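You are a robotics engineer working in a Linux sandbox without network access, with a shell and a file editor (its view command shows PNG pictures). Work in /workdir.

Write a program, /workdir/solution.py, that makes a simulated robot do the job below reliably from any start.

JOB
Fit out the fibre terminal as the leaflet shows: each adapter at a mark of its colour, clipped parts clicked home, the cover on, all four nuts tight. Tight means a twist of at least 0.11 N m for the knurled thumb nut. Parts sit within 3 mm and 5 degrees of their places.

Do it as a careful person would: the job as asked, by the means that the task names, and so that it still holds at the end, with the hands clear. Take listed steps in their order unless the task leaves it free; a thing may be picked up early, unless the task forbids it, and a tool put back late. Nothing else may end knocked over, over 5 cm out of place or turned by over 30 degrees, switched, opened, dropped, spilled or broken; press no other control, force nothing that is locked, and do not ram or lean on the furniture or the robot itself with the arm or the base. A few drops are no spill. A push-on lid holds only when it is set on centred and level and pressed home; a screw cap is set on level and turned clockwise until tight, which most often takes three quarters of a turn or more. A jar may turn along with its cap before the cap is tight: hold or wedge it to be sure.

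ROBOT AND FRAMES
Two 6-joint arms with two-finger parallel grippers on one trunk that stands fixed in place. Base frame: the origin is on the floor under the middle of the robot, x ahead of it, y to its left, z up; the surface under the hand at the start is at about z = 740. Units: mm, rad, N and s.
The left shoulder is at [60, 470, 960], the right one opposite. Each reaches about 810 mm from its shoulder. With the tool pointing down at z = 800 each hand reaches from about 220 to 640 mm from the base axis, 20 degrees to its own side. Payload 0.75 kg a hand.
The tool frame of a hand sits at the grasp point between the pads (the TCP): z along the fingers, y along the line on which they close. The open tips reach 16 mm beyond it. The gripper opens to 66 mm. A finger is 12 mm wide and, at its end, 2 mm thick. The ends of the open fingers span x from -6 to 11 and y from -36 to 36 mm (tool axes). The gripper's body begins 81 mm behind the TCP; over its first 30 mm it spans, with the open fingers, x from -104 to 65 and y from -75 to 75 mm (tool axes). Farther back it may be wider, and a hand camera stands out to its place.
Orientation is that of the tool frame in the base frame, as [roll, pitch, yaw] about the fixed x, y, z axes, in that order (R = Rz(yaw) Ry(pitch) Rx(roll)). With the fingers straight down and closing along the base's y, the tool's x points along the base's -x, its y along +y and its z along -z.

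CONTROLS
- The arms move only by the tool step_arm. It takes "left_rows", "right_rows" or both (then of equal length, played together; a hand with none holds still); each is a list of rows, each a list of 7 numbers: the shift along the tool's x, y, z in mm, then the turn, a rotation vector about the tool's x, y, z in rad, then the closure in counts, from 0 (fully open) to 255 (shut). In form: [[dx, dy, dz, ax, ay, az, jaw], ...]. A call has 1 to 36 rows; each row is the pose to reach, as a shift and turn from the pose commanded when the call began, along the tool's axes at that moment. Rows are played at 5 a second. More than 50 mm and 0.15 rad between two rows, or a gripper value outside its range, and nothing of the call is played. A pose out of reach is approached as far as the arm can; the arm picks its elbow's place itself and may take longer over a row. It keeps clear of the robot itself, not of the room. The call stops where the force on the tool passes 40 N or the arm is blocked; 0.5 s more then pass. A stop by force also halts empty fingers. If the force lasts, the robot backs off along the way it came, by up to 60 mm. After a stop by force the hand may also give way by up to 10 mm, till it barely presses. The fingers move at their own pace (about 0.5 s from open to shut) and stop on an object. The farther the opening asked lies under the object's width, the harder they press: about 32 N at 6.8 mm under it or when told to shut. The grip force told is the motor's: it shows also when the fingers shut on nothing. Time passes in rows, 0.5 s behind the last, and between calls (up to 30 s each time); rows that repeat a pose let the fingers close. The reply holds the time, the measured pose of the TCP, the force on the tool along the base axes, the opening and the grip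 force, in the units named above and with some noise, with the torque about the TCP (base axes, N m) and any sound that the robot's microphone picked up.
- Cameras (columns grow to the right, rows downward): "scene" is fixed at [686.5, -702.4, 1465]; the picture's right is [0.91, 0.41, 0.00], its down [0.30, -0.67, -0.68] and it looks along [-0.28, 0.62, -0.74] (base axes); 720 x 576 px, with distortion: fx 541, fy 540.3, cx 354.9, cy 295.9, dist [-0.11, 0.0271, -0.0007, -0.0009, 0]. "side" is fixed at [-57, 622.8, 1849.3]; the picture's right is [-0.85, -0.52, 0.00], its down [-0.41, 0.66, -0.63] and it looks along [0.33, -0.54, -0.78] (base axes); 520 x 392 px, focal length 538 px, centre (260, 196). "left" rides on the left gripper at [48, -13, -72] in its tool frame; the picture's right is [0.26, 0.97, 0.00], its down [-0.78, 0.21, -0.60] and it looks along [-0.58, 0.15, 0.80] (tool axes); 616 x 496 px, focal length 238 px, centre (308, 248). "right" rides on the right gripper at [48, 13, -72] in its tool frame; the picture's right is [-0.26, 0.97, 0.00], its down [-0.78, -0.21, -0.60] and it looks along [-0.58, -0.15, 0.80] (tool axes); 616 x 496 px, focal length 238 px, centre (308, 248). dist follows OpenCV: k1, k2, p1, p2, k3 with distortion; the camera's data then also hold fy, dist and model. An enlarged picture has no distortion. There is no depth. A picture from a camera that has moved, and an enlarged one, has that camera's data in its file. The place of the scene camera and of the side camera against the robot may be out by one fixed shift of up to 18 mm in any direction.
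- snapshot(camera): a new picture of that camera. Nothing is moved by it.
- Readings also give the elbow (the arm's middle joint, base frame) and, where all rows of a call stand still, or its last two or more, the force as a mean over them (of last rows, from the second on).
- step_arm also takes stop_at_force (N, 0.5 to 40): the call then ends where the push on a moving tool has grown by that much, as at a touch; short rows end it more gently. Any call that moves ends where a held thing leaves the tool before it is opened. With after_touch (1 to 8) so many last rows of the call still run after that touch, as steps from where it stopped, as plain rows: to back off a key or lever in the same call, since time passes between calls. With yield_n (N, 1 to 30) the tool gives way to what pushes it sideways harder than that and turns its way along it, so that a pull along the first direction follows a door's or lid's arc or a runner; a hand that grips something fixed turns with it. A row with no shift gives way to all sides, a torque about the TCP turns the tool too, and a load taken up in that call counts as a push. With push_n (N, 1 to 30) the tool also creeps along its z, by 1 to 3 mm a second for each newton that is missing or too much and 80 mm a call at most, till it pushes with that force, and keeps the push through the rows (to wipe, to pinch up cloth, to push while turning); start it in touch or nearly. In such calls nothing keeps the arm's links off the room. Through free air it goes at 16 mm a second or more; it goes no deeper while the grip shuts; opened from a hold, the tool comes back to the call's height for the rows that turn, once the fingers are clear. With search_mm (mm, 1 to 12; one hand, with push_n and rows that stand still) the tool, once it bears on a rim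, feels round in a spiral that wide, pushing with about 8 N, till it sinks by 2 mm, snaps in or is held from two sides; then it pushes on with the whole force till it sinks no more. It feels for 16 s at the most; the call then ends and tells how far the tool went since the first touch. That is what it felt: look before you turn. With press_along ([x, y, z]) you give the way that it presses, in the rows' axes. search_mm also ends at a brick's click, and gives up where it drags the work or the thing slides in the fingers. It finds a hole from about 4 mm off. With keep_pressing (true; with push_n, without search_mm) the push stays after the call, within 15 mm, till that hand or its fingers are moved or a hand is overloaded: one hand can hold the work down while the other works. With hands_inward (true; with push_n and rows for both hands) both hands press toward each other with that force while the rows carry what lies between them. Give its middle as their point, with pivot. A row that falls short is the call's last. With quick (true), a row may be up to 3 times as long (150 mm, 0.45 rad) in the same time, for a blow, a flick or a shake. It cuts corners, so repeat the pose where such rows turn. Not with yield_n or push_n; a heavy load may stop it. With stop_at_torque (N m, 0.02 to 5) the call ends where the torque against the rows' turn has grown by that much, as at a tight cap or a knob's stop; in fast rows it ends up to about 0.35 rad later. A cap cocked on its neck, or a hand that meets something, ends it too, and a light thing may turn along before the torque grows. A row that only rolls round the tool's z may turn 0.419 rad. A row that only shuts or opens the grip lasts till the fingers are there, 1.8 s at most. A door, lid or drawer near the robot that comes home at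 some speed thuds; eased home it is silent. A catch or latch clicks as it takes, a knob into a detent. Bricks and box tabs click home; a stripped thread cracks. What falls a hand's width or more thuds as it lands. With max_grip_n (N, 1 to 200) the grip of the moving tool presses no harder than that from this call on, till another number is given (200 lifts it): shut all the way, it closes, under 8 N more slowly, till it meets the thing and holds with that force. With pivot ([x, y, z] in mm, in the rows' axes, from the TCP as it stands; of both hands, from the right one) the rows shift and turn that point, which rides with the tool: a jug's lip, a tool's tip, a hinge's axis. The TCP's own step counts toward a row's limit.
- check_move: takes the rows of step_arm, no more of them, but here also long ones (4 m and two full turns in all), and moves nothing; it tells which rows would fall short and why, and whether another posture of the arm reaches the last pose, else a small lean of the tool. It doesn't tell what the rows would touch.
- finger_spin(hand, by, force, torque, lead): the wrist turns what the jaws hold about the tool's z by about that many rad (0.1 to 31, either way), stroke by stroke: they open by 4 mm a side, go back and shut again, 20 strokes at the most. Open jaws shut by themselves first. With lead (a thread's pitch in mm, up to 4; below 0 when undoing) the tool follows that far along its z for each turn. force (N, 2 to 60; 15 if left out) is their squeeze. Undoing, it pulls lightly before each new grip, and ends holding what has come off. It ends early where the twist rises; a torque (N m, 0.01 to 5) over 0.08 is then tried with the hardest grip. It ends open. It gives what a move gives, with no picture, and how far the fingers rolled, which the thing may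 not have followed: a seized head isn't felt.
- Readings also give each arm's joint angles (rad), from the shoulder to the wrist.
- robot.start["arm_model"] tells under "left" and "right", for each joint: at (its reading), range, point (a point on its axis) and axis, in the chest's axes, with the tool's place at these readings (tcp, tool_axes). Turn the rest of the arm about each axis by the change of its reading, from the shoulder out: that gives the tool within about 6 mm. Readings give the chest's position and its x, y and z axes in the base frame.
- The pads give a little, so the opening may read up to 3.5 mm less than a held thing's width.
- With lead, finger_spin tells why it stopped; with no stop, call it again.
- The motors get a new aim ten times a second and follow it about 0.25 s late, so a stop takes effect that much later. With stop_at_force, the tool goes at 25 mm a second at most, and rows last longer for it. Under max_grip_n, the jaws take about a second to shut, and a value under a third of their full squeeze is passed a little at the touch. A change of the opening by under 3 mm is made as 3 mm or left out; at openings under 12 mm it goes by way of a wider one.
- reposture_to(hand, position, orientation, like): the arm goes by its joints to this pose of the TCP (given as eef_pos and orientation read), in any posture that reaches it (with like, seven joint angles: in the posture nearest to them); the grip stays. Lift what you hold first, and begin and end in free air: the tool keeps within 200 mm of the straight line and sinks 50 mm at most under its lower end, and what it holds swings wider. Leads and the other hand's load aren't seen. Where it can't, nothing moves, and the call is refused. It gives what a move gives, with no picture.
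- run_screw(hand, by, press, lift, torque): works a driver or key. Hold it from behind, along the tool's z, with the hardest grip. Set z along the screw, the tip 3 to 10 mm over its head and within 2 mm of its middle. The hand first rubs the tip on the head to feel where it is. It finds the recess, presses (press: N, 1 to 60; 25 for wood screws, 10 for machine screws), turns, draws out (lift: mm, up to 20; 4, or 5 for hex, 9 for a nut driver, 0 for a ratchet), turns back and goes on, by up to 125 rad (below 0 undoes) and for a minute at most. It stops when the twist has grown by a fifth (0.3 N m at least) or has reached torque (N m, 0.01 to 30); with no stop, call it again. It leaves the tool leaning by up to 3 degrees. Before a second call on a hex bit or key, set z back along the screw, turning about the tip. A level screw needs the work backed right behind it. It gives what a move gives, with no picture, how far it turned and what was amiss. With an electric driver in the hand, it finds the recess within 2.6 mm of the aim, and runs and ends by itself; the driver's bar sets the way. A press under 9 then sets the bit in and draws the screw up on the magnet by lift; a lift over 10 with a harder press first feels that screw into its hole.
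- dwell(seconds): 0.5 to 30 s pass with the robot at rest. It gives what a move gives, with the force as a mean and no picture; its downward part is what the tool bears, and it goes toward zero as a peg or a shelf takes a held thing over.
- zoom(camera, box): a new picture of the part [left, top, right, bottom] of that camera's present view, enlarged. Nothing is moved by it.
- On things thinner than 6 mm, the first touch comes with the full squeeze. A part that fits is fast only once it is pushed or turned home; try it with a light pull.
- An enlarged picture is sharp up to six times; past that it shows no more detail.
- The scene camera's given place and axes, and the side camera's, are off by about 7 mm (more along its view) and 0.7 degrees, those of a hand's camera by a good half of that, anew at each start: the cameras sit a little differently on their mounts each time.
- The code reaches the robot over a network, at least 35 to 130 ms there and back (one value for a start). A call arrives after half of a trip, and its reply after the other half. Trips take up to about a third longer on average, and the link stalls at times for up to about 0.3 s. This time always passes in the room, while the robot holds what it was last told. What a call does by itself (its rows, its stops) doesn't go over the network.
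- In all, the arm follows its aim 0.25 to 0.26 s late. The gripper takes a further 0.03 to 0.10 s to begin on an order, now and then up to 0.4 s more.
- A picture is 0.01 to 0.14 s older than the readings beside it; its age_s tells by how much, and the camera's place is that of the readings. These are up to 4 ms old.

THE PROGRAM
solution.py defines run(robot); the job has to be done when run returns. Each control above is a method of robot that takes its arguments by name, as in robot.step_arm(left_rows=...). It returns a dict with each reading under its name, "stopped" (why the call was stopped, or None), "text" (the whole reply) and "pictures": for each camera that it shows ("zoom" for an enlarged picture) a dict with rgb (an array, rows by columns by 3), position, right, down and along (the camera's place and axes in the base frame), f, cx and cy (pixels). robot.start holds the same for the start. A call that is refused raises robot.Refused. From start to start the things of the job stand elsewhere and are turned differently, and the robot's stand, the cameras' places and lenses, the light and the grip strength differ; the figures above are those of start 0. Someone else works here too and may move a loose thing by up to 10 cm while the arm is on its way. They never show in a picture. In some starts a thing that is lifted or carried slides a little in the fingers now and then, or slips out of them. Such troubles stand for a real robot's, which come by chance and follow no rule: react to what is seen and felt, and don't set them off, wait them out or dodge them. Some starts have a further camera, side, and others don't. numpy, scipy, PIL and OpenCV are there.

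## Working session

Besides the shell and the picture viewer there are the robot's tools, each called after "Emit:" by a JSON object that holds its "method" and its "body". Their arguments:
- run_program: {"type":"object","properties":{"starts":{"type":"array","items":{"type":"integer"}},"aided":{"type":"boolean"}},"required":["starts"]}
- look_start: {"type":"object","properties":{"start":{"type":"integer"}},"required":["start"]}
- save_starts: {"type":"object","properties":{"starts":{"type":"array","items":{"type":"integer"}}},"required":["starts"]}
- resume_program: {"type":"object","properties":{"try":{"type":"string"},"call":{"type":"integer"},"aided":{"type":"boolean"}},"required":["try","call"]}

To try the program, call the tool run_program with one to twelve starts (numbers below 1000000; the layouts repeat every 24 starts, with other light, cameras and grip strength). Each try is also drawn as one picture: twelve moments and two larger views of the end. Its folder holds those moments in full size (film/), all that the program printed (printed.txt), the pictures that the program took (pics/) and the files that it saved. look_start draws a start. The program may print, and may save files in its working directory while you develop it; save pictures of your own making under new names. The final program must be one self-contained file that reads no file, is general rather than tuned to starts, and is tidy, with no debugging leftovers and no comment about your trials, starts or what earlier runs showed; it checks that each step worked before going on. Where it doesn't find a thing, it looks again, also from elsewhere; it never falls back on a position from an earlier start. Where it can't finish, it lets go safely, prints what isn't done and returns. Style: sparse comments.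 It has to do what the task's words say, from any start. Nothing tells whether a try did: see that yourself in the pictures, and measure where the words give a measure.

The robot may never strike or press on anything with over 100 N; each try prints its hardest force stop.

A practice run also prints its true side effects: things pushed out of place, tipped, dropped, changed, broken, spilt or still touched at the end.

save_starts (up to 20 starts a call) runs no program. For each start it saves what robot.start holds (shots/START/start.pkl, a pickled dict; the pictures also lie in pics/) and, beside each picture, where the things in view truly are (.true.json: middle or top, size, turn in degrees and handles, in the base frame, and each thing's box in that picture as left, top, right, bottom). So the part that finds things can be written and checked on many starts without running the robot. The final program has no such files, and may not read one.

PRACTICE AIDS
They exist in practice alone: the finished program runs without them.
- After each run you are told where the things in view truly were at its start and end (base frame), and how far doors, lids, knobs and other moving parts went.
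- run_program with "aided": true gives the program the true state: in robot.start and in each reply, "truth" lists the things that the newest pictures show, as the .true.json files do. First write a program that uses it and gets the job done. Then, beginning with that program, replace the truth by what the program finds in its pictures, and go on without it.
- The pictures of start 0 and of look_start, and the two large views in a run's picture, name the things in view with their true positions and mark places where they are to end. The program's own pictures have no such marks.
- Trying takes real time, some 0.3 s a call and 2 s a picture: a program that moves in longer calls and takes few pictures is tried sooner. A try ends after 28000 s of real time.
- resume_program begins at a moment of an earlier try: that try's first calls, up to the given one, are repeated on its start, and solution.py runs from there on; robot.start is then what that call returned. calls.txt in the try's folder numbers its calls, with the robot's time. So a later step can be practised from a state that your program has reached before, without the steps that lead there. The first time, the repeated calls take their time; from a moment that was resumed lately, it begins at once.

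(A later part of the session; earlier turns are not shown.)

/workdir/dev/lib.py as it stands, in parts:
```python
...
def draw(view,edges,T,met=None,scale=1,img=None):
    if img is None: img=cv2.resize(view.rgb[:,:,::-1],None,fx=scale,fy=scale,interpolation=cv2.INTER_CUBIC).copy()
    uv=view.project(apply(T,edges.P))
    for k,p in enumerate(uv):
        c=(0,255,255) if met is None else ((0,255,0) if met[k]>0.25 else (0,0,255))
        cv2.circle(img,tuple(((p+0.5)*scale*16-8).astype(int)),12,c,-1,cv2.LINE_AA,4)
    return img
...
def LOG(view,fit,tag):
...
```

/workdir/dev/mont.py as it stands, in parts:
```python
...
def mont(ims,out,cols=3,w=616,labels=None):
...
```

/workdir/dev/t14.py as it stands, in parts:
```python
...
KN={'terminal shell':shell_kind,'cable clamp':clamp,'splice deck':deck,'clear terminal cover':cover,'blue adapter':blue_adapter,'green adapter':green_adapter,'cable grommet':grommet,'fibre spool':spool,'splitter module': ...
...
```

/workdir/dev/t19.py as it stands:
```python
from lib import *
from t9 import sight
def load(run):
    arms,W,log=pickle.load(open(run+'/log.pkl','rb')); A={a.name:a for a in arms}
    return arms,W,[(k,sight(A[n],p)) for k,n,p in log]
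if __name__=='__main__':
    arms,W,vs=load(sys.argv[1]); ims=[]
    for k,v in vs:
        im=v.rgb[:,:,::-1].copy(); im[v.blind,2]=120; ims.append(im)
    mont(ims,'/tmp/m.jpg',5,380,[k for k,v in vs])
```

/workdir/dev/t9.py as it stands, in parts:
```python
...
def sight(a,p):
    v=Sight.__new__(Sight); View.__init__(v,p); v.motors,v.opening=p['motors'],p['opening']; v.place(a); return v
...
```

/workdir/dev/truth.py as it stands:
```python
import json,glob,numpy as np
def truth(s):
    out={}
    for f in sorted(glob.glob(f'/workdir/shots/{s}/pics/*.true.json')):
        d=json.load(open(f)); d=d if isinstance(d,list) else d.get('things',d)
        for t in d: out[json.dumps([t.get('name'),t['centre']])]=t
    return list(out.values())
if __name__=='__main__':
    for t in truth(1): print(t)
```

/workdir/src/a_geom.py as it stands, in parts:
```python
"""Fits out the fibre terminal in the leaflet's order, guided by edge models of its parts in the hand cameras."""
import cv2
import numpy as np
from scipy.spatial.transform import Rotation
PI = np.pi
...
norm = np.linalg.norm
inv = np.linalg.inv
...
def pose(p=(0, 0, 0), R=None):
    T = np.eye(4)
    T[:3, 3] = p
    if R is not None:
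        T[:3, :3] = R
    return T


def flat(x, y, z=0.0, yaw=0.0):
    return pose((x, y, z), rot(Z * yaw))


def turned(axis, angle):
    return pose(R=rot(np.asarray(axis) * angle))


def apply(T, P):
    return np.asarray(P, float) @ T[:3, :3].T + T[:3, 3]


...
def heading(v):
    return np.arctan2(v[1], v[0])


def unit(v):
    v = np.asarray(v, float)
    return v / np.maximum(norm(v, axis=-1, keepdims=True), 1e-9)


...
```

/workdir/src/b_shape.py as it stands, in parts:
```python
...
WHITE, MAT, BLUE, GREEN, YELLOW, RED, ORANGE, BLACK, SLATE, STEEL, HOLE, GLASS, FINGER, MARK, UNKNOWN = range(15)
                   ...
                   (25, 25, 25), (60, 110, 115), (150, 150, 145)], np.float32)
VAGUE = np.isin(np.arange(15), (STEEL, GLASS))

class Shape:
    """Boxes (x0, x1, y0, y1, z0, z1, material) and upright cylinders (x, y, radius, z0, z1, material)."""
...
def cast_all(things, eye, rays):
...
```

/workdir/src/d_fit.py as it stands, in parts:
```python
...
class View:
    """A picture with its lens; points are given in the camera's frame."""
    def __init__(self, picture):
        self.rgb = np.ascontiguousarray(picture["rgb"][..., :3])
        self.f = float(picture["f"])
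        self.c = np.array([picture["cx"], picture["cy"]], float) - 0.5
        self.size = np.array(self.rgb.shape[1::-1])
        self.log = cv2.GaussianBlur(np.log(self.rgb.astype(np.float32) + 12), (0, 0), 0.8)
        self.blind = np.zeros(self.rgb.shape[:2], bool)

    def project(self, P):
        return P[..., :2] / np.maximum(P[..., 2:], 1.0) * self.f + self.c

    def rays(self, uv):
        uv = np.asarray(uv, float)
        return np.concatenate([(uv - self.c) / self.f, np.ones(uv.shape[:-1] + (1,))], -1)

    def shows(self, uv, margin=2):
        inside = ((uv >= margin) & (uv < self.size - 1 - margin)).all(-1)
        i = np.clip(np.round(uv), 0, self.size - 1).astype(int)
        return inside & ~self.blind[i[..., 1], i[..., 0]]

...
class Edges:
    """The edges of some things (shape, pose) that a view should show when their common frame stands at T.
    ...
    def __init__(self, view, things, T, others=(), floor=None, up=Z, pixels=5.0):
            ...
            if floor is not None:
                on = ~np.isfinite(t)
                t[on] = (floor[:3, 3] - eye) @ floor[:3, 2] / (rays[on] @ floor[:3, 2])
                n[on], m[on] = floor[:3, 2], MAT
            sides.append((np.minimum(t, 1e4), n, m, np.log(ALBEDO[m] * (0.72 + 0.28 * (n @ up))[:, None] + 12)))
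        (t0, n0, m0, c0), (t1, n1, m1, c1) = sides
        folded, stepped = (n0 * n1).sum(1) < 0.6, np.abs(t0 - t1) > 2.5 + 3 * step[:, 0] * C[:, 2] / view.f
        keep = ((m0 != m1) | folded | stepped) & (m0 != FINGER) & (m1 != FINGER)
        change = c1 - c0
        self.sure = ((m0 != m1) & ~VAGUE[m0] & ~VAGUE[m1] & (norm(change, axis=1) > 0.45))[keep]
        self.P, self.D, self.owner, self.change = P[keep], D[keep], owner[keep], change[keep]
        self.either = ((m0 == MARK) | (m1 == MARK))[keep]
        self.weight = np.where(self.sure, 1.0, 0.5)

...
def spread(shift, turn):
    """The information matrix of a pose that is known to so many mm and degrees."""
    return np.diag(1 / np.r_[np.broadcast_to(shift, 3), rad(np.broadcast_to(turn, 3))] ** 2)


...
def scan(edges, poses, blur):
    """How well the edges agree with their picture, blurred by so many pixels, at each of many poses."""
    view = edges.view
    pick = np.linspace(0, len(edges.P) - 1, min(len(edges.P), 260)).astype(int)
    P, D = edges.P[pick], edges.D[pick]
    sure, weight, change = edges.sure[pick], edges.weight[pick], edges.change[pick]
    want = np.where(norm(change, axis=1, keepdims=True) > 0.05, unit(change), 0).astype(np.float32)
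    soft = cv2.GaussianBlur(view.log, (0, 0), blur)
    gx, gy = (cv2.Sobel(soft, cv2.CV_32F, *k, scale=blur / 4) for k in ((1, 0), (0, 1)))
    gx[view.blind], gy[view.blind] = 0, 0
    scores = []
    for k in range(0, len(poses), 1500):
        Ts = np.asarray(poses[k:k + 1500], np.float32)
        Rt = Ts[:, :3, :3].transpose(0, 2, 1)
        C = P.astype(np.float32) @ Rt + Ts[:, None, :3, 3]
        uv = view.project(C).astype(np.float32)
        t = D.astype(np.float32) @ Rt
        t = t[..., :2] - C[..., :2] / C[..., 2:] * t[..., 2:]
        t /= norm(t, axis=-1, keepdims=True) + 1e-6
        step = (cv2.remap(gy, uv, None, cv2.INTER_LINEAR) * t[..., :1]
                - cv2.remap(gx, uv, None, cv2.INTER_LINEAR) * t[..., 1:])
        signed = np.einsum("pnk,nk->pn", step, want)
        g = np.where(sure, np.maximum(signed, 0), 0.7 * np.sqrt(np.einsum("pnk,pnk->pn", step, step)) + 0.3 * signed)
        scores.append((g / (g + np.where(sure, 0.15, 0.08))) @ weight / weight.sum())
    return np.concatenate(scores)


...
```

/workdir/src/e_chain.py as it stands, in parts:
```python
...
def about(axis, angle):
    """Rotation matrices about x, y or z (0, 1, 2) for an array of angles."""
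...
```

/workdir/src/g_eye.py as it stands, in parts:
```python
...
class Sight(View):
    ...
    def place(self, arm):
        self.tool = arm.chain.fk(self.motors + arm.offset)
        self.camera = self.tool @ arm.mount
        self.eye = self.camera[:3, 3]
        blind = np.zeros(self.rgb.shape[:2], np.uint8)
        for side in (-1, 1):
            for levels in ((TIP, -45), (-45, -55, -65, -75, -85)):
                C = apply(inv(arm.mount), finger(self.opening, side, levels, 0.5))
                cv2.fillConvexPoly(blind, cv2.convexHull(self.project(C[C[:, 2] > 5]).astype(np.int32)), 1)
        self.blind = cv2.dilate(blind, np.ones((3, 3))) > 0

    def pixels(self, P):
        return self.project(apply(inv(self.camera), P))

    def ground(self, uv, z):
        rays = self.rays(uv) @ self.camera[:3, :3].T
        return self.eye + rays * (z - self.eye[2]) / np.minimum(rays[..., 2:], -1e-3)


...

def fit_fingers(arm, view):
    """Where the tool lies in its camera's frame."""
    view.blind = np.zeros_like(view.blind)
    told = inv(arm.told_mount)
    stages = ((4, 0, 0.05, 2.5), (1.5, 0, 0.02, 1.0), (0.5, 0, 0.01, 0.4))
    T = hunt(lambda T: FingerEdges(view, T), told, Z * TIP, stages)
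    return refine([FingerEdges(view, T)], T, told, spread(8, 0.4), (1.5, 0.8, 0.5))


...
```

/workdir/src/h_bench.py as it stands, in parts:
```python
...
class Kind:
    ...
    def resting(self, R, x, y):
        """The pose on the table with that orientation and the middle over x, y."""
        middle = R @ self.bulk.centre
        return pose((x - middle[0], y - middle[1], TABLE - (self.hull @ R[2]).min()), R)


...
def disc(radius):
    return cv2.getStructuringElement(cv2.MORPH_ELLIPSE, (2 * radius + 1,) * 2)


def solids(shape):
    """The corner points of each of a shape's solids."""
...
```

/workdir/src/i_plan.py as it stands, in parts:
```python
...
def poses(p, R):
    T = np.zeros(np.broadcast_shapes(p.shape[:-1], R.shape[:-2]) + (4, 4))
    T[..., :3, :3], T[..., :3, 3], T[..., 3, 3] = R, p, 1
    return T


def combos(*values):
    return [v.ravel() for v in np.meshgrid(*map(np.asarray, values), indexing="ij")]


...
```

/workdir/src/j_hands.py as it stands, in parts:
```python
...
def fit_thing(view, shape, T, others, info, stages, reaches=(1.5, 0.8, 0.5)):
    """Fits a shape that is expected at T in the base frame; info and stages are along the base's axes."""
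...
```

View /tmp/m.jpg

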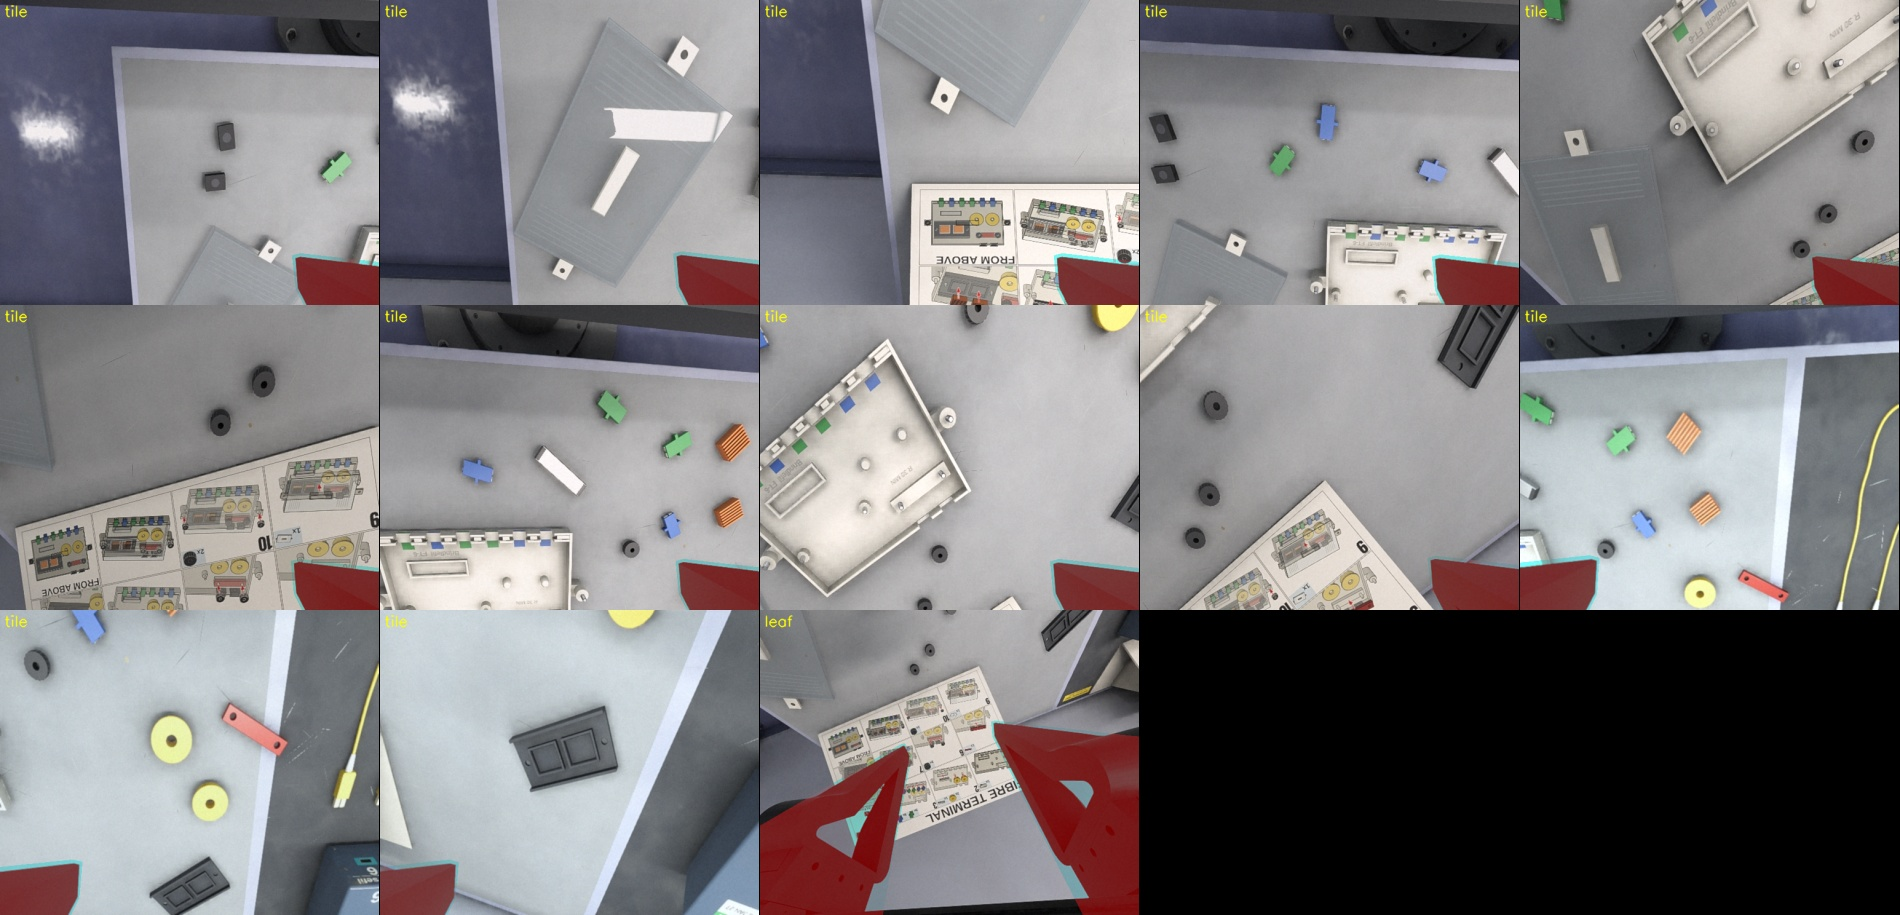

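```bash
cd /workdir && cat > src/k_spot.py <<'E'


# ---------------------------------------------------------------- spotting things on the table

LEAFLET = Shape([(0, 300, -215, 215, -1, 0, WHITE)])
LEAFLET_SLOPE = turned(Y, -rad(60))
HUES = (BLUE, GREEN, YELLOW, RED, ORANGE)


def fit_leaflet(view, W):
    """The pose of the middle of the leaflet's foot, somewhere behind the shell, and how well it fits."""
    best = flat(W[0, 3] + 230, W[1, 3], TABLE)
    for reach, blur in ((1.0, 2.5), (0.15, 1.0)):
        edges = Edges(view, [(LEAFLET, LEAFLET_SLOPE)], inv(view.camera) @ best, floor=HERE)
        dx, dy, yaw = combos(*(np.linspace(-r, r, n) * reach for r, n in ((110, 45), (160, 33), (0.3, 25))))
        tried = best @ poses(np.c_[dx, dy, 0 * dx], about(2, yaw))
        score = scan(edges, inv(view.camera) @ tried, blur) if len(edges.P) > 20 else 0 * dx
        best = tried[score.argmax()]
    return best, score.max()


def patches(view, scale):
    """For each material, masks of the pixels that may show it; scale is in pixels per mm."""
    light = view.log.mean(2)
    tint = view.log - light[..., None]
    tint = tint - np.median(tint[norm(tint, axis=2) < np.percentile(norm(tint, axis=2), 60)], axis=0)
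    hues = np.log(ALBEDO[list(HUES)] + 12)
    likeness = unit(tint) @ unit(hues - hues.mean(1, keepdims=True)).T
    vivid = norm(tint, axis=2) > 0.16
    found = {hue: [vivid & (likeness.argmax(2) == k) & (likeness.max(2) > 0.9)] for k, hue in enumerate(HUES)}
    square = lambda mm: np.ones((int(mm * scale) | 1,) * 2, np.uint8)
    dark = cv2.morphologyEx(light, cv2.MORPH_BLACKHAT, square(34)) * ~vivid
    broad = cv2.morphologyEx(light, cv2.MORPH_BLACKHAT, square(75)) * ~vivid
    pale = cv2.morphologyEx(light, cv2.MORPH_TOPHAT, square(26)) * ~vivid
    found.update({BLACK: [dark > 0.33, dark > 0.6], SLATE: [broad > 0.3, broad > 0.55], WHITE: [pale > 0.12],
                  STEEL: [(pale > 0.1) | (dark > 0.2)]})
    close = lambda mask, mm: cv2.morphologyEx(mask.astype(np.uint8), cv2.MORPH_CLOSE, disc(int(mm * scale) + 1))
    return {key: [close(mask, 6 if key in (STEEL, YELLOW) else 3) for mask in masks] for key, masks in found.items()}


def spot(view, kind, rests, masks, scale, open_ground, others):
    """Fits of a kind of part, lying in one of the given ways, to the patches of its material."""
    fits, step = [], max(int(2.2 * scale), 1)
    for R in rests:
        rest = kind.resting(R, 0, 0)
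        size = np.abs(R) @ (kind.shape.size if kind is not cover else (64, 16, 60))
        half = size[:2].min() / 2
        yaws = np.arange(1 if kind.round and abs(R[2, 2]) > 0.9 else 12 if half == min(size) / 2 or kind.flips else 12) * PI / 12
        for mask in masks:
            depth = cv2.distanceTransform(mask, cv2.DIST_L2, 3)[::step, ::step] / scale
            count, labels = cv2.connectedComponents((depth > 0.55 * half).astype(np.uint8))
            for k in range(1, count):
                inside = np.argwhere(labels == k)
                seeds = view.ground(inside[:, ::-1] * step, TABLE + 0.55 * size[2])
                seeds = seeds[open_ground(seeds)]
                if not len(seeds) or depth[labels == k].max() > 1.3 * half + 0.6 * size[2] + 3:
                    continue
                seeds = seeds[::len(seeds) // 250 + 1] * [1, 1, 0]
                middle, best = seeds.mean(0), (0, None)
                for yaw in yaws:
                    T = flat(*middle, yaw) @ rest
                    edges = Edges(view, [(kind.shape, HERE)], inv(view.camera) @ T, floor=inv(T) @ pose(Z * TABLE),
                                  up=T[2, :3], pixels=7)
                    if len(edges.P) > 10:
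                        parts = np.linspace(-0.5, 0.5, 3 + 2 * int(kind.radius / 25))[1:] * PI / 12
                        tried = (poses(seeds[:, None], about(2, yaw + parts)[None]) @ rest).reshape(-1, 4, 4)
                        score = scan(edges, inv(view.camera) @ tried, 1.3 * scale)
                        best = max(best, (score.max(), tried[score.argmax()]), key=lambda b: b[0])
                if best[0] > 0.25 and all(fit.support < 0.8 or norm(gap(fit.world, best[1])) > 3 for fit in fits):
                    fit = fit_thing(view, kind.shape, best[1], others, ON_TABLE, NEARBY[1:], (2, 1, 0.6))
                    fit.coarse, fit.fill = best[0], filled(view, kind, fit.world, mask)
                    fits.append(fit)
    return fits


def filled(view, kind, T, mask):
    """The share of a part's outline in the picture that the mask fills."""
    ring = cv2.convexHull(view.pixels(apply(T, np.vstack(solids(kind.shape)))).astype(np.float32))[:, 0]
    uv = np.stack(combos(*np.linspace(ring.min(0), ring.max(0), 24).T), -1)
    uv = uv[np.isfinite(cast_all([(kind.shape, T)], view.eye, view.rays(uv) @ view.camera[:3, :3].T)[0])]
    seen = np.round(uv[view.shows(uv)]).astype(int)
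    return mask[seen[:, 1], seen[:, 0]].mean() if len(seen) > 0.6 * len(uv) else 0.0
E
cat > dev/t20.py <<'E'
from t19 import *
from t14 import KN
from truth import truth
import time
MATS={spool:YELLOW,splitter:STEEL,blue_adapter:BLUE,green_adapter:GREEN,grommet:BLACK,clamp:RED,nut:BLACK,deck:SLATE,holder:ORANGE,cover:WHITE}
for run in sys.argv[1:]:
    s=int(run.split('start')[1]); arms,W,vs=load(run); t0=time.time()
    L,sc=fit_leaflet(vs[-1][1],W); print(s,'leaflet',L[:3,3]-W[:3,3],np.degrees(heading(L[:,0])).round(1),sc.round(2))
    v=vs[-1][1]; f=fit_thing(v,LEAFLET,L@LEAFLET_SLOPE,[],spread(5,2),(),(8,4,2)); LOG(v,f,'leaf'); print(gap(L@LEAFLET_SLOPE,f.world),f.support)
    out=[]
    for k,v in vs[:-1]:
        scale=v.f/norm(v.ground(v.size/2,TABLE)-v.eye); M=patches(v,scale)
        def og(P):
            l=apply(inv(L),P); w=apply(inv(W),P)
            return ((l[:,0]<0)|(np.abs(l[:,1])>230))&(P[:,0]<740)&(P[:,0]>180)&((np.abs(w[:,0])>103)|(np.abs(w[:,1])>70))
        for kind in LOOSE:
            rests=[ON_SIDE[0]] if kind is grommet else [np.eye(3),ON_SIDE[0]] if kind is splitter else [np.eye(3)]
            for f in spot(v,kind,rests,M[MATS[kind]],scale,og,[(SHELL,W)]): out.append((kind,f))
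    print('time %.0f'%(time.time()-t0),len(out))
    tr=truth(s); sh=[t for t in tr if 'shell' in t['name']][0]; d=W[:2,3]-sh['centre'][:2]
    for kind in LOOSE:
        fs=sorted([f for k,f in out if k is kind and f.fill>.3],key=lambda f:-f.support); keep=[]
        for f in fs:
            c=apply(f.world,kind.bulk.centre)
            for g in keep:
                if norm(c-g[0])<15: g[2].append(f); break
            else: keep.append((c,f,[f]))
        def tag(c):
            e=[norm(c[:2]-d-t['centre'][:2]) for t in tr if KN[t['name']] is kind]
            return '%.0fmm'%min(e) if e and min(e)<15 else '(%.0f,%.0f)'%tuple(c[:2])
        print('  ',kind.name[:8],' | '.join('%s %s f%.2f'%(tag(c),'/'.join('%.0f'%(100*x.support) for x in al[:3]),f.fill) for c,f,al in keep[:kind.count+2]))
E
cd dev; rm -rf dbg; (python3 t20.py ../runs/019_start1 ../runs/019_start6 >/tmp/a & python3 t20.py ../runs/019_start9 ../runs/019_start11 > /tmp/b; wait); cat /tmp/a /tmp/b
```

```text
1 leaflet [247.42 -74.32   1.35] -3.4 0.63
[-3.84 -0.01 -3.95 -0.   -0.1   0.  ] 0.8223249828538322
time 109 562
   spool 4mm 99/90 f1.00 | 2mm 98/87 f1.00
   splitter (615,-505) 61/24 f0.52 | (262,-285) 53/28 f0.33 | (430,-423) 53/46/33 f0.64
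   blue ada 3mm 92/70 f0.98 | 2mm 87/78 f0.96 | 4mm 83/78 f0.97 | (215,-93) 47 f0.83 | (618,345) 35 f0.50
   green ad 3mm 90/88/86 f0.93 | 2mm 86/51 f0.99 | 3mm 80/33 f0.95
   grommet 2mm 97/84/82 f1.00 | 4mm 92/85/51 f0.99 | (477,-264) 68/43 f0.79 | (237,-21) 65/65 f0.90
   clamp 4mm 92/72 f1.00
   nut (569,-118) 100/97/94 f1.00 | 4mm 100/97 f1.00 | (640,-161) 98/97/97 f0.99 | (580,-192) 98/97/95 f0.99 | (200,-20) 62/40 f0.38 | (512,-259) 56/47/46 f0.96
   deck 4mm 93/92/74 f1.00 | (593,35) 53/19 f0.65 | (218,-11) 48/48 f0.41
   holder (521,177) 97/91 f1.00 | (474,106) 83/61 f1.00
   cover 4mm 98/73 f1.00 | (497,-469) 64 f0.50 | (242,-174) 59 f0.84
6 leaflet [239.48  68.4   -0.08] 8.4 0.61
[ 2.4   0.69  4.93 -0.03 -0.    0.02] 0.8838149112466813
time 112 486
   spool 0mm 97/94/86 f1.00 | 2mm 90/89 f1.00
   splitter 0mm 86/67 f1.00 | (573,26) 51/48 f0.57 | (612,190) 50 f0.43
   blue ada 2mm 93/77/72 f0.98 | 1mm 81/48 f0.97 | 1mm 77/52 f0.99
   green ad 2mm 87/46 f0.94 | 1mm 84/69 f0.87 | 2mm 78/56 f0.90
   grommet 1mm 96/89/88 f1.00 | 1mm 95/88/73 f1.00 | (481,25) 60/45 f0.90 | (579,-53) 59/59/51 f0.86
   clamp 1mm 100/99/98 f1.00
   nut (579,-54) 100/99/95 f1.00 | 2mm 99/97 f1.00 | (615,8) 98/96/86 f1.00 | (591,-179) 94/92 f1.00 | (335,-22) 61/61/47 f0.79 | (199,163) 44/44 f0.65
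   deck 1mm 91 f1.00 | (224,-44) 54 f0.50 | (225,-236) 41 f0.76
   holder (523,164) 94/93/89 f1.00 | (580,48) 93/87/41 f1.00
   cover 1mm 90/80 f0.93 | (251,-2) 42/20/19 f0.42 | (251,68) 41 f0.48
9 leaflet [263.35  42.92   0.51] 2.0 0.6
[ 1.74  1.02  4.53 -0.03  0.01  0.01] 0.8218766759105246
time 126 653
   spool 2mm 100 f1.00 | 1mm 97/93 f1.00
   splitter 1mm 89/80/59 f0.99 | (655,-289) 69/42/37 f0.72 | (617,-571) 65/31 f1.00
   blue ada 1mm 91/89/87 f0.99 | 1mm 90/73 f0.96 | 1mm 86/57 f1.00 | (225,45) 57 f0.73 | (652,380) 38 f0.78
   green ad 1mm 87/85/75 f0.95 | 1mm 83/35 f0.95 | 1mm 77/75/39 f0.92
   grommet 2mm 98/90/89 f1.00 | 2mm 95/84/83 f0.99 | (452,-266) 67/61/53 f0.81 | (221,-216) 66 f0.33
   clamp 2mm 99/98/98 f1.00
   nut (607,-128) 100/97/94 f0.98 | (666,-156) 99/98 f1.00 | (550,-313) 97/97/93 f1.00 | 2mm 97/96/95 f0.99 | (476,-60) 57/39 f0.97 | (635,-291) 54/51/45 f0.99
   deck 2mm 91/51/44 f1.00 | (221,-10) 43/42 f0.76 | (221,110) 38 f0.79
   holder (603,119) 93/86 f1.00 | (623,-64) 91/81 f1.00
   cover 2mm 98/85 f1.00 | (253,-273) 51/24 f0.37 | (711,-154) 49 f0.84
11 leaflet [ 231.29 -131.59    0.87] 2.1 0.52
[ 2.67 -2.38  5.41 -0.01  0.   -0.  ] 0.8649628355705131
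time 109 532
   spool 4mm 77/77 f1.00 | 3mm 77 f0.99
   splitter 1mm 89/74 f1.00 | (309,-407) 70 f0.85 | (591,412) 59 f0.58
   blue ada 2mm 89/80/33 f0.94 | 1mm 61/47 f0.99 | 3mm 47 f0.93 | (187,200) 35 f0.79 | (190,33) 33/28 f0.62
   green ad 1mm 84/37 f0.91 | 3mm 81/61 f0.93 | 2mm 67/39 f0.91
   grommet 3mm 98/90/86 f1.00 | 1mm 87/85/67 f1.00 | (399,-228) 78/63 f0.58 | (193,186) 68 f0.30
   clamp 3mm 90/86 f0.99
   nut (575,-140) 100/97/97 f1.00 | (596,-182) 97/96/96 f0.98 | 1mm 97/95/94 f0.97 | (527,-86) 96/96/84 f0.97 | (413,-13) 60/41 f0.88 | (306,-387) 60/54/41 f0.97
   deck 3mm 92/79/79 f1.00 | (606,372) 39 f0.68 | (450,377) 35 f0.64
   holder (262,157) 90/87 f1.00 | (333,175) 90/59 f1.00
   cover 1mm 95/86 f0.96 | (193,-105) 49/37 f0.53 | (597,194) 48 f0.62
```

```bash
cd /workdir/dev && cat > t21.py <<'E'
from t19 import *
ims=[]
def crop(v,P,r=45,f=None):
    c=v.pixels(np.array(P,float)); im=cv2.resize(v.rgb[:,:,::-1],None,fx=4,fy=4,interpolation=cv2.INTER_CUBIC)
    if f is not None: draw(v,f.edges[0],f.T,f.met,4,im)
    return cv2.getRectSubPix(im,(8*r,8*r),tuple(c*4))
arms,W,vs=load('../runs/019_start1')
for k,v in vs[:-1]:
    if v.shows(v.pixels(np.array([321.,222,746]))): ims.append(crop(v,(321,222,746),90))
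arms,W,vs=load('../runs/019_start11')
for k,v in vs[:-1]:
    scale=v.f/norm(v.ground(v.size/2,TABLE)-v.eye); M=patches(v,scale)
    for kind,m in((blue_adapter,BLUE),(green_adapter,GREEN),(spool,YELLOW)):
        for f in spot(v,kind,[np.eye(3)],M[m],scale,lambda P:(P[:,0]<560)&(P[:,0]>200),[]):
            if f.fill>.85 and f.support<.8: ims.append(crop(v,f.world[:3,3],40,f)); print(round(f.support,2),round(f.coarse,2),f.world[2,3].round(1),end=' | ')
mont(ims,'/tmp/m.jpg',6,300,[str(i) for i in range(len(ims))])
E
python3 t21.py
```

```text
0.67 0.49 740.1 | 0.47 0.36 740.2 | 0.61 0.39 740.7 | 0.61 0.56 740.7 | 0.77 0.63 740.8 | 0.77 0.52 743.8 | 0.77 0.61 740.8 | 
```

View /tmp/m.jpg

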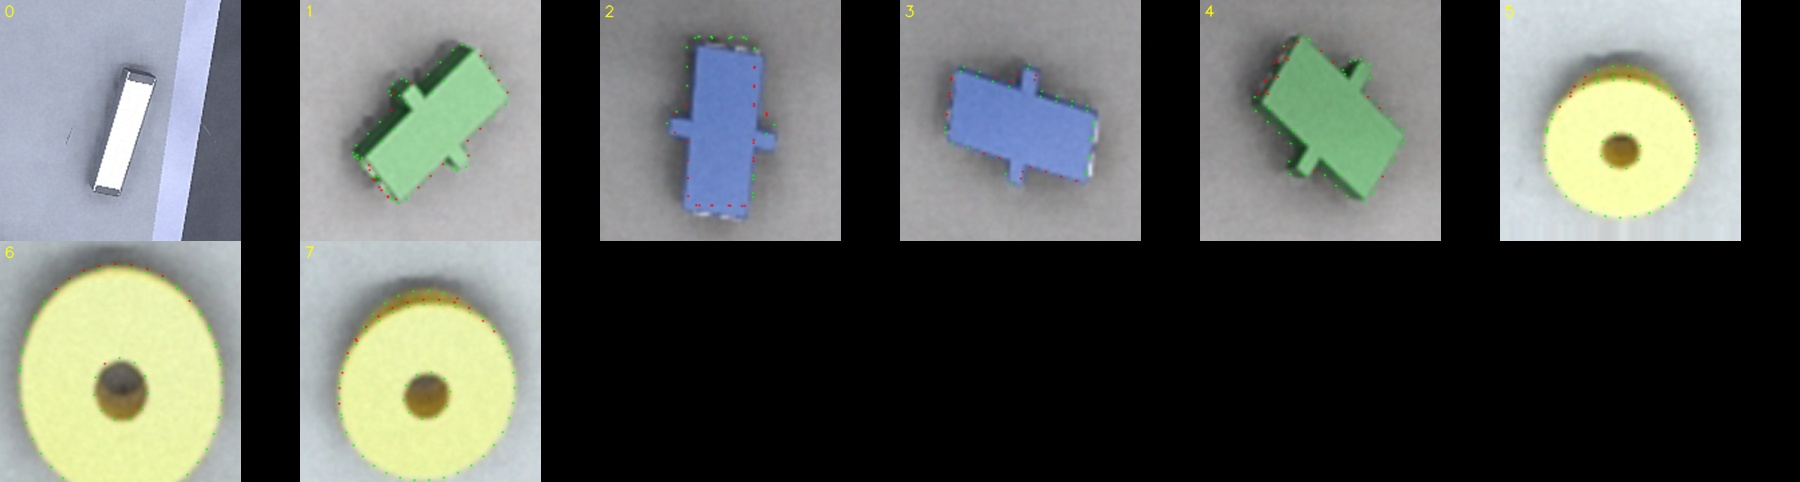

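```bash
cd /workdir && python3 - <<'E'
p='/workdir/src/d_fit.py'; s=open(p).read()
s=s.replace('''        self.blind = np.zeros(self.rgb.shape[:2], bool)

''','''        self.blind = np.zeros(self.rgb.shape[:2], bool)
        self.slopes = {}

    def slope(self, blur):
        """The gradients of the picture blurred by about so many pixels."""
        blur = 1.15 ** round(np.log(blur) / np.log(1.15))
        if blur not in self.slopes:
            soft = cv2.GaussianBlur(self.log, (0, 0), blur)
            self.slopes[blur] = [cv2.Sobel(soft, cv2.CV_32F, *k, scale=blur / 4) * ~self.blind[..., None]
                                 for k in ((1, 0), (0, 1))]
        return self.slopes[blur]

''')
s=s.replace('''    soft = cv2.GaussianBlur(view.log, (0, 0), blur)
    gx, gy = (cv2.Sobel(soft, cv2.CV_32F, *k, scale=blur / 4) for k in ((1, 0), (0, 1)))
    gx[view.blind], gy[view.blind] = 0, 0
''','''    gx, gy = view.slope(blur)
''')
s=s.replace('''        change = c1 - c0
''','''        change = c1 - c0
        change -= 0.85 * change.mean(1, keepdims=True) * ((m0 != m1) & (VIVID[m0] | VIVID[m1]))[:, None]
''')
s=s.replace('''        self.either = ((m0 == MARK) | (m1 == MARK))[keep]
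''','')
open(p,'w').write(s)
p='/workdir/src/b_shape.py'; s=open(p).read()
s=s.replace("VAGUE = np.isin(np.arange(15), (STEEL, GLASS))","HUES = (BLUE, GREEN, YELLOW, RED, ORANGE)\nVIVID, VAGUE = np.isin(np.arange(15), HUES), np.isin(np.arange(15), (STEEL, GLASS))")
open(p,'w').write(s)
p='/workdir/src/g_eye.py'; s=open(p).read()
s=s.replace("    view.blind = np.zeros_like(view.blind)\n    told","    view = View(dict(rgb=sight.rgb, f=sight.f, cx=sight.c[0] + 0.5, cy=sight.c[1] + 0.5))\n    view.opening, told = sight.opening, inv(arm.told_mount)\n    told")
s=s.replace("\n    told = inv(arm.told_mount)\n","\n").replace("def fit_fingers(arm, view):","def fit_fingers(arm, sight):")
s=s.replace("        self.blind = cv2.dilate(blind, np.ones((3, 3))) > 0\n","        self.blind, self.slopes = cv2.dilate(blind, np.ones((3, 3))) > 0, {}\n")
open(p,'w').write(s)
p='/workdir/src/k_spot.py'; s=open(p).read()
s=s.replace("HUES = (BLUE, GREEN, YELLOW, RED, ORANGE)\n","")
a=s.index("    found.update({BLACK"); b=s.index("def filled")
s=s[:a]+'''    busy = norm(np.concatenate(view.slope(1.0), 2), axis=2) > 0.16
    found.update({BLACK: [dark > 0.33, dark > 0.6], SLATE: [broad > 0.3, broad > 0.55], WHITE: [pale > 0.12],
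                  STEEL: [pale > 0.1, (pale > 0.1) | (dark > 0.35) | (busy & ~vivid)]})
    close = lambda mask, mm: cv2.morphologyEx(mask.astype(np.uint8), cv2.MORPH_CLOSE, disc(int(mm * scale) + 1))
    return {key: [close(mask, {YELLOW: 6, STEEL: 3.5}.get(key, 3)) for mask in masks] for key, masks in found.items()}


def spot(view, kind, rests, masks, scale, open_ground, others):
    """Fits of a kind of part, lying in one of the given ways, to the patches of its material."""
    guesses, step = [], max(int(2.2 * scale), 1)
    for mask, R in product(masks, rests):
        rest, size = kind.resting(R, 0, 0), np.abs(R) @ (kind.shape.size if kind is not cover else (64, 16, 60))
        half, symmetric = size[:2].min() / 2, kind.round and abs(R[2, 2]) > 0.9
        depth = cv2.distanceTransform(mask, cv2.DIST_L2, 3)[::step, ::step] / scale
        count, labels = cv2.connectedComponents((depth > 0.55 * half).astype(np.uint8))
        for k in range(1, count):
            seeds = view.ground(np.argwhere(labels == k)[:, ::-1] * step, TABLE + 0.55 * size[2])
            seeds = seeds[open_ground(seeds)]
            if (not len(seeds) or depth[labels == k].max() > 1.3 * half + 0.6 * size[2] + 3
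                    or norm(np.ptp(seeds, axis=0)) < 0.5 * (size[:2].max() - 2 * half) - 3):
                continue
            seeds, best = seeds[::len(seeds) // 150 + 1] * [1, 1, 0], (0, None, None)
            for yaw in np.arange(1 if symmetric else 12 if kind.round else 6) * PI / 6:
                T = flat(*seeds.mean(0), yaw) @ rest
                edges = Edges(view, [(kind.shape, HERE)], inv(view.camera) @ T, floor=inv(T) @ pose(Z * TABLE),
                              up=T[2, :3], pixels=6 + kind.radius / 8)
                yaws = yaw + np.linspace(-PI, PI, 1 if symmetric else 3 + int(kind.radius / 12), endpoint=False) / 12
                tried = (poses(seeds[:, None], about(2, yaws)[None]) @ rest).reshape(-1, 4, 4)
                score = scan(edges, inv(view.camera) @ tried, 1.3 * scale) if len(edges.P) > 10 else np.zeros(len(tried))
                best = max(best, (score.max(), tried[score.argmax()], mask), key=lambda guess: guess[0])
            if best[0] > 0.27 and filled(view, kind, best[1], mask) > 0.5:
                guesses.append(best)
    fits = []
    for _, T, mask in sorted(guesses, key=lambda guess: -guess[0])[:2 * kind.count + 2]:
        if all(fit.support < 0.9 or norm(apply(T, kind.bulk.centre) - apply(fit.world, kind.bulk.centre)) > 4 for fit in fits):
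            fit = fit_thing(view, kind.shape, T, others, ON_TABLE, NEARBY[1:], (2, 1, 0.6))
            fit.support *= min(filled(view, kind, fit.world, mask) / 0.8, 1)
            fits.append(fit)
    return fits


'''+s[b:]
open(p,'w').write(s)
p='/workdir/src/a_geom.py'; s=open(p).read()
s=s.replace("import cv2\n","from itertools import product\n\nimport cv2\n")
open(p,'w').write(s)
p='/workdir/dev/t20.py'; s=open(p).read()
s=s.replace(" and f.fill>.3","").replace(" f%.2f'%","'%").replace(",f.fill) for",") for").replace("    v=vs[-1][1]; f=fit_thing","    #v=vs[-1][1]; f=fit_thing")
open(p,'w').write(s)
E
grep -n "told" src/g_eye.py | head; cd dev; (python3 t20.py ../runs/019_start1 ../runs/019_start6 >/tmp/a & python3 t20.py ../runs/019_start9 ../runs/019_start11 > /tmp/b; wait); cat /tmp/a /tmp/b
```

```text
10:        self.motors = arm.chain.ik(camera_pose(picture) @ inv(arm.told_mount))
116:    view.opening, told = sight.opening, inv(arm.told_mount)
118:    T = hunt(lambda T: FingerEdges(view, T), told, Z * TIP, stages)
119:    return refine([FingerEdges(view, T)], T, told, spread(8, 0.4), (1.5, 0.8, 0.5))
142:        to_camera = [inv(nudge(arm.told_mount, d[1])) for arm, d in zip(arms, own)]
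147:    x = np.r_[np.zeros(4), np.ravel([(arm.offset, gap(arm.told_mount, arm.mount)) for arm in arms])]
154:        arm.offset, arm.mount = offset, nudge(arm.told_mount, mount)
1 leaflet [247.42 -74.32   1.35] -3.4 0.63
time 23 216
   spool 4mm 91/83 | 2mm 86/82
   splitter 6mm 85/83/65 | (441,-263) 58/20 | (438,-361) 53/42
   blue ada 3mm 97/89 | 4mm 96/91 | 2mm 88/86 | (212,-94) 35
   green ad 2mm 98/84 | 2mm 96/93/92 | 3mm 92/72
   grommet 2mm 97/82/82 | 4mm 91/86/86 | (241,205) 72 | (477,-264) 68/29
   clamp 5mm 91/72
   nut (569,-119) 100/100/97 | (641,-161) 99/98/97 | (580,-192) 98/98/96 | 4mm 97/96 | (512,-260) 55/55/38 | (438,-51) 53
   deck 4mm 93/92/62 | (592,36) 41 | (218,-8) 41
   holder (521,177) 100/91 | (474,106) 84/84
   cover 4mm 98/73 | (242,-174) 59 | (187,89) 31
6 leaflet [239.48  68.4   -0.08] 8.4 0.61
time 21 183
   spool 2mm 88/81 | 1mm 88/86/85
   splitter 0mm 86/86/67 | (253,3) 56/46 | (244,-104) 49
   blue ada 1mm 96/78 | 2mm 96/93/85 | 0mm 87/83/0
   green ad 2mm 88/62 | 1mm 88/81 | 1mm 84/82
   grommet 1mm 96/89/88 | 1mm 95/88/65 | (579,-53) 60/58/49 | (616,9) 57/54/52
   clamp 1mm 93/92/91
   nut 2mm 99/97 | (580,-54) 99/97/96 | (616,8) 97/97/91 | (591,-179) 96/95 | (335,-22) 55/51/43 | (492,27) 49
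   deck 2mm 69 | (224,-38) 36 | (225,-243) 35
   holder (580,48) 98/92/45 | (523,164) 94/93/90
   cover 2mm 90/80 | (687,-43) 46 | (666,77) 44
9 leaflet [263.35  42.92   0.51] 2.0 0.6
time 24 234
   spool 2mm 87 | 1mm 86/84
   splitter 1mm 89/80/80 | (387,-256) 54/48 | (221,26) 52
   blue ada 1mm 98/76 | 2mm 97/97/90 | 0mm 94/88 | (225,45) 43 | (647,371) 34
   green ad 1mm 92/90/87 | 1mm 89/81/80 | 1mm 88/83
   grommet 2mm 98/90/89 | 2mm 95/84/84 | (452,-266) 67/38 | (552,-312) 61/54/51
   clamp 3mm 93/91/90
   nut (607,-128) 100/99/97 | (666,-156) 99/96/87 | 2mm 98/98/97 | (550,-313) 97/96/96 | (635,-292) 50/50/49 | (282,-303) 49/49/46
   deck 2mm 91/41 | (364,116) 39 | (221,-21) 38
   holder (623,-64) 91/85 | (603,119) 91/89
   cover 2mm 98/85 | (707,-164) 56 | (699,-21) 46
11 leaflet [ 231.29 -131.59    0.87] 2.1 0.52
time 21 197
   spool 4mm 79/73 | 3mm 73
   splitter 1mm 89/89/70 | (611,142) 67 | (284,-379) 61/49/47
   blue ada 1mm 92/73 | 2mm 89/87 | 2mm 78 | (189,27) 28/0 | (194,198) 24
   green ad 1mm 89/70 | 3mm 84/75 | 2mm 82/75
   grommet 3mm 98/86/43 | 1mm 87/87/85 | (194,-289) 63 | (578,-140) 60/60/56
   clamp 2mm 91/90
   nut (596,-182) 99/98/97 | (574,-141) 97/96/95 | (527,-86) 96/96/84 | 3mm 94/94/94 | (606,423) 59 | (306,-387) 58/47/36
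   deck 3mm 92/79/78 | (606,372) 32 | (456,377) 31
   holder (262,158) 90/88 | (333,175) 89/89
   cover 1mm 95/86 | (646,-298) 40 | (350,-161) 36
```

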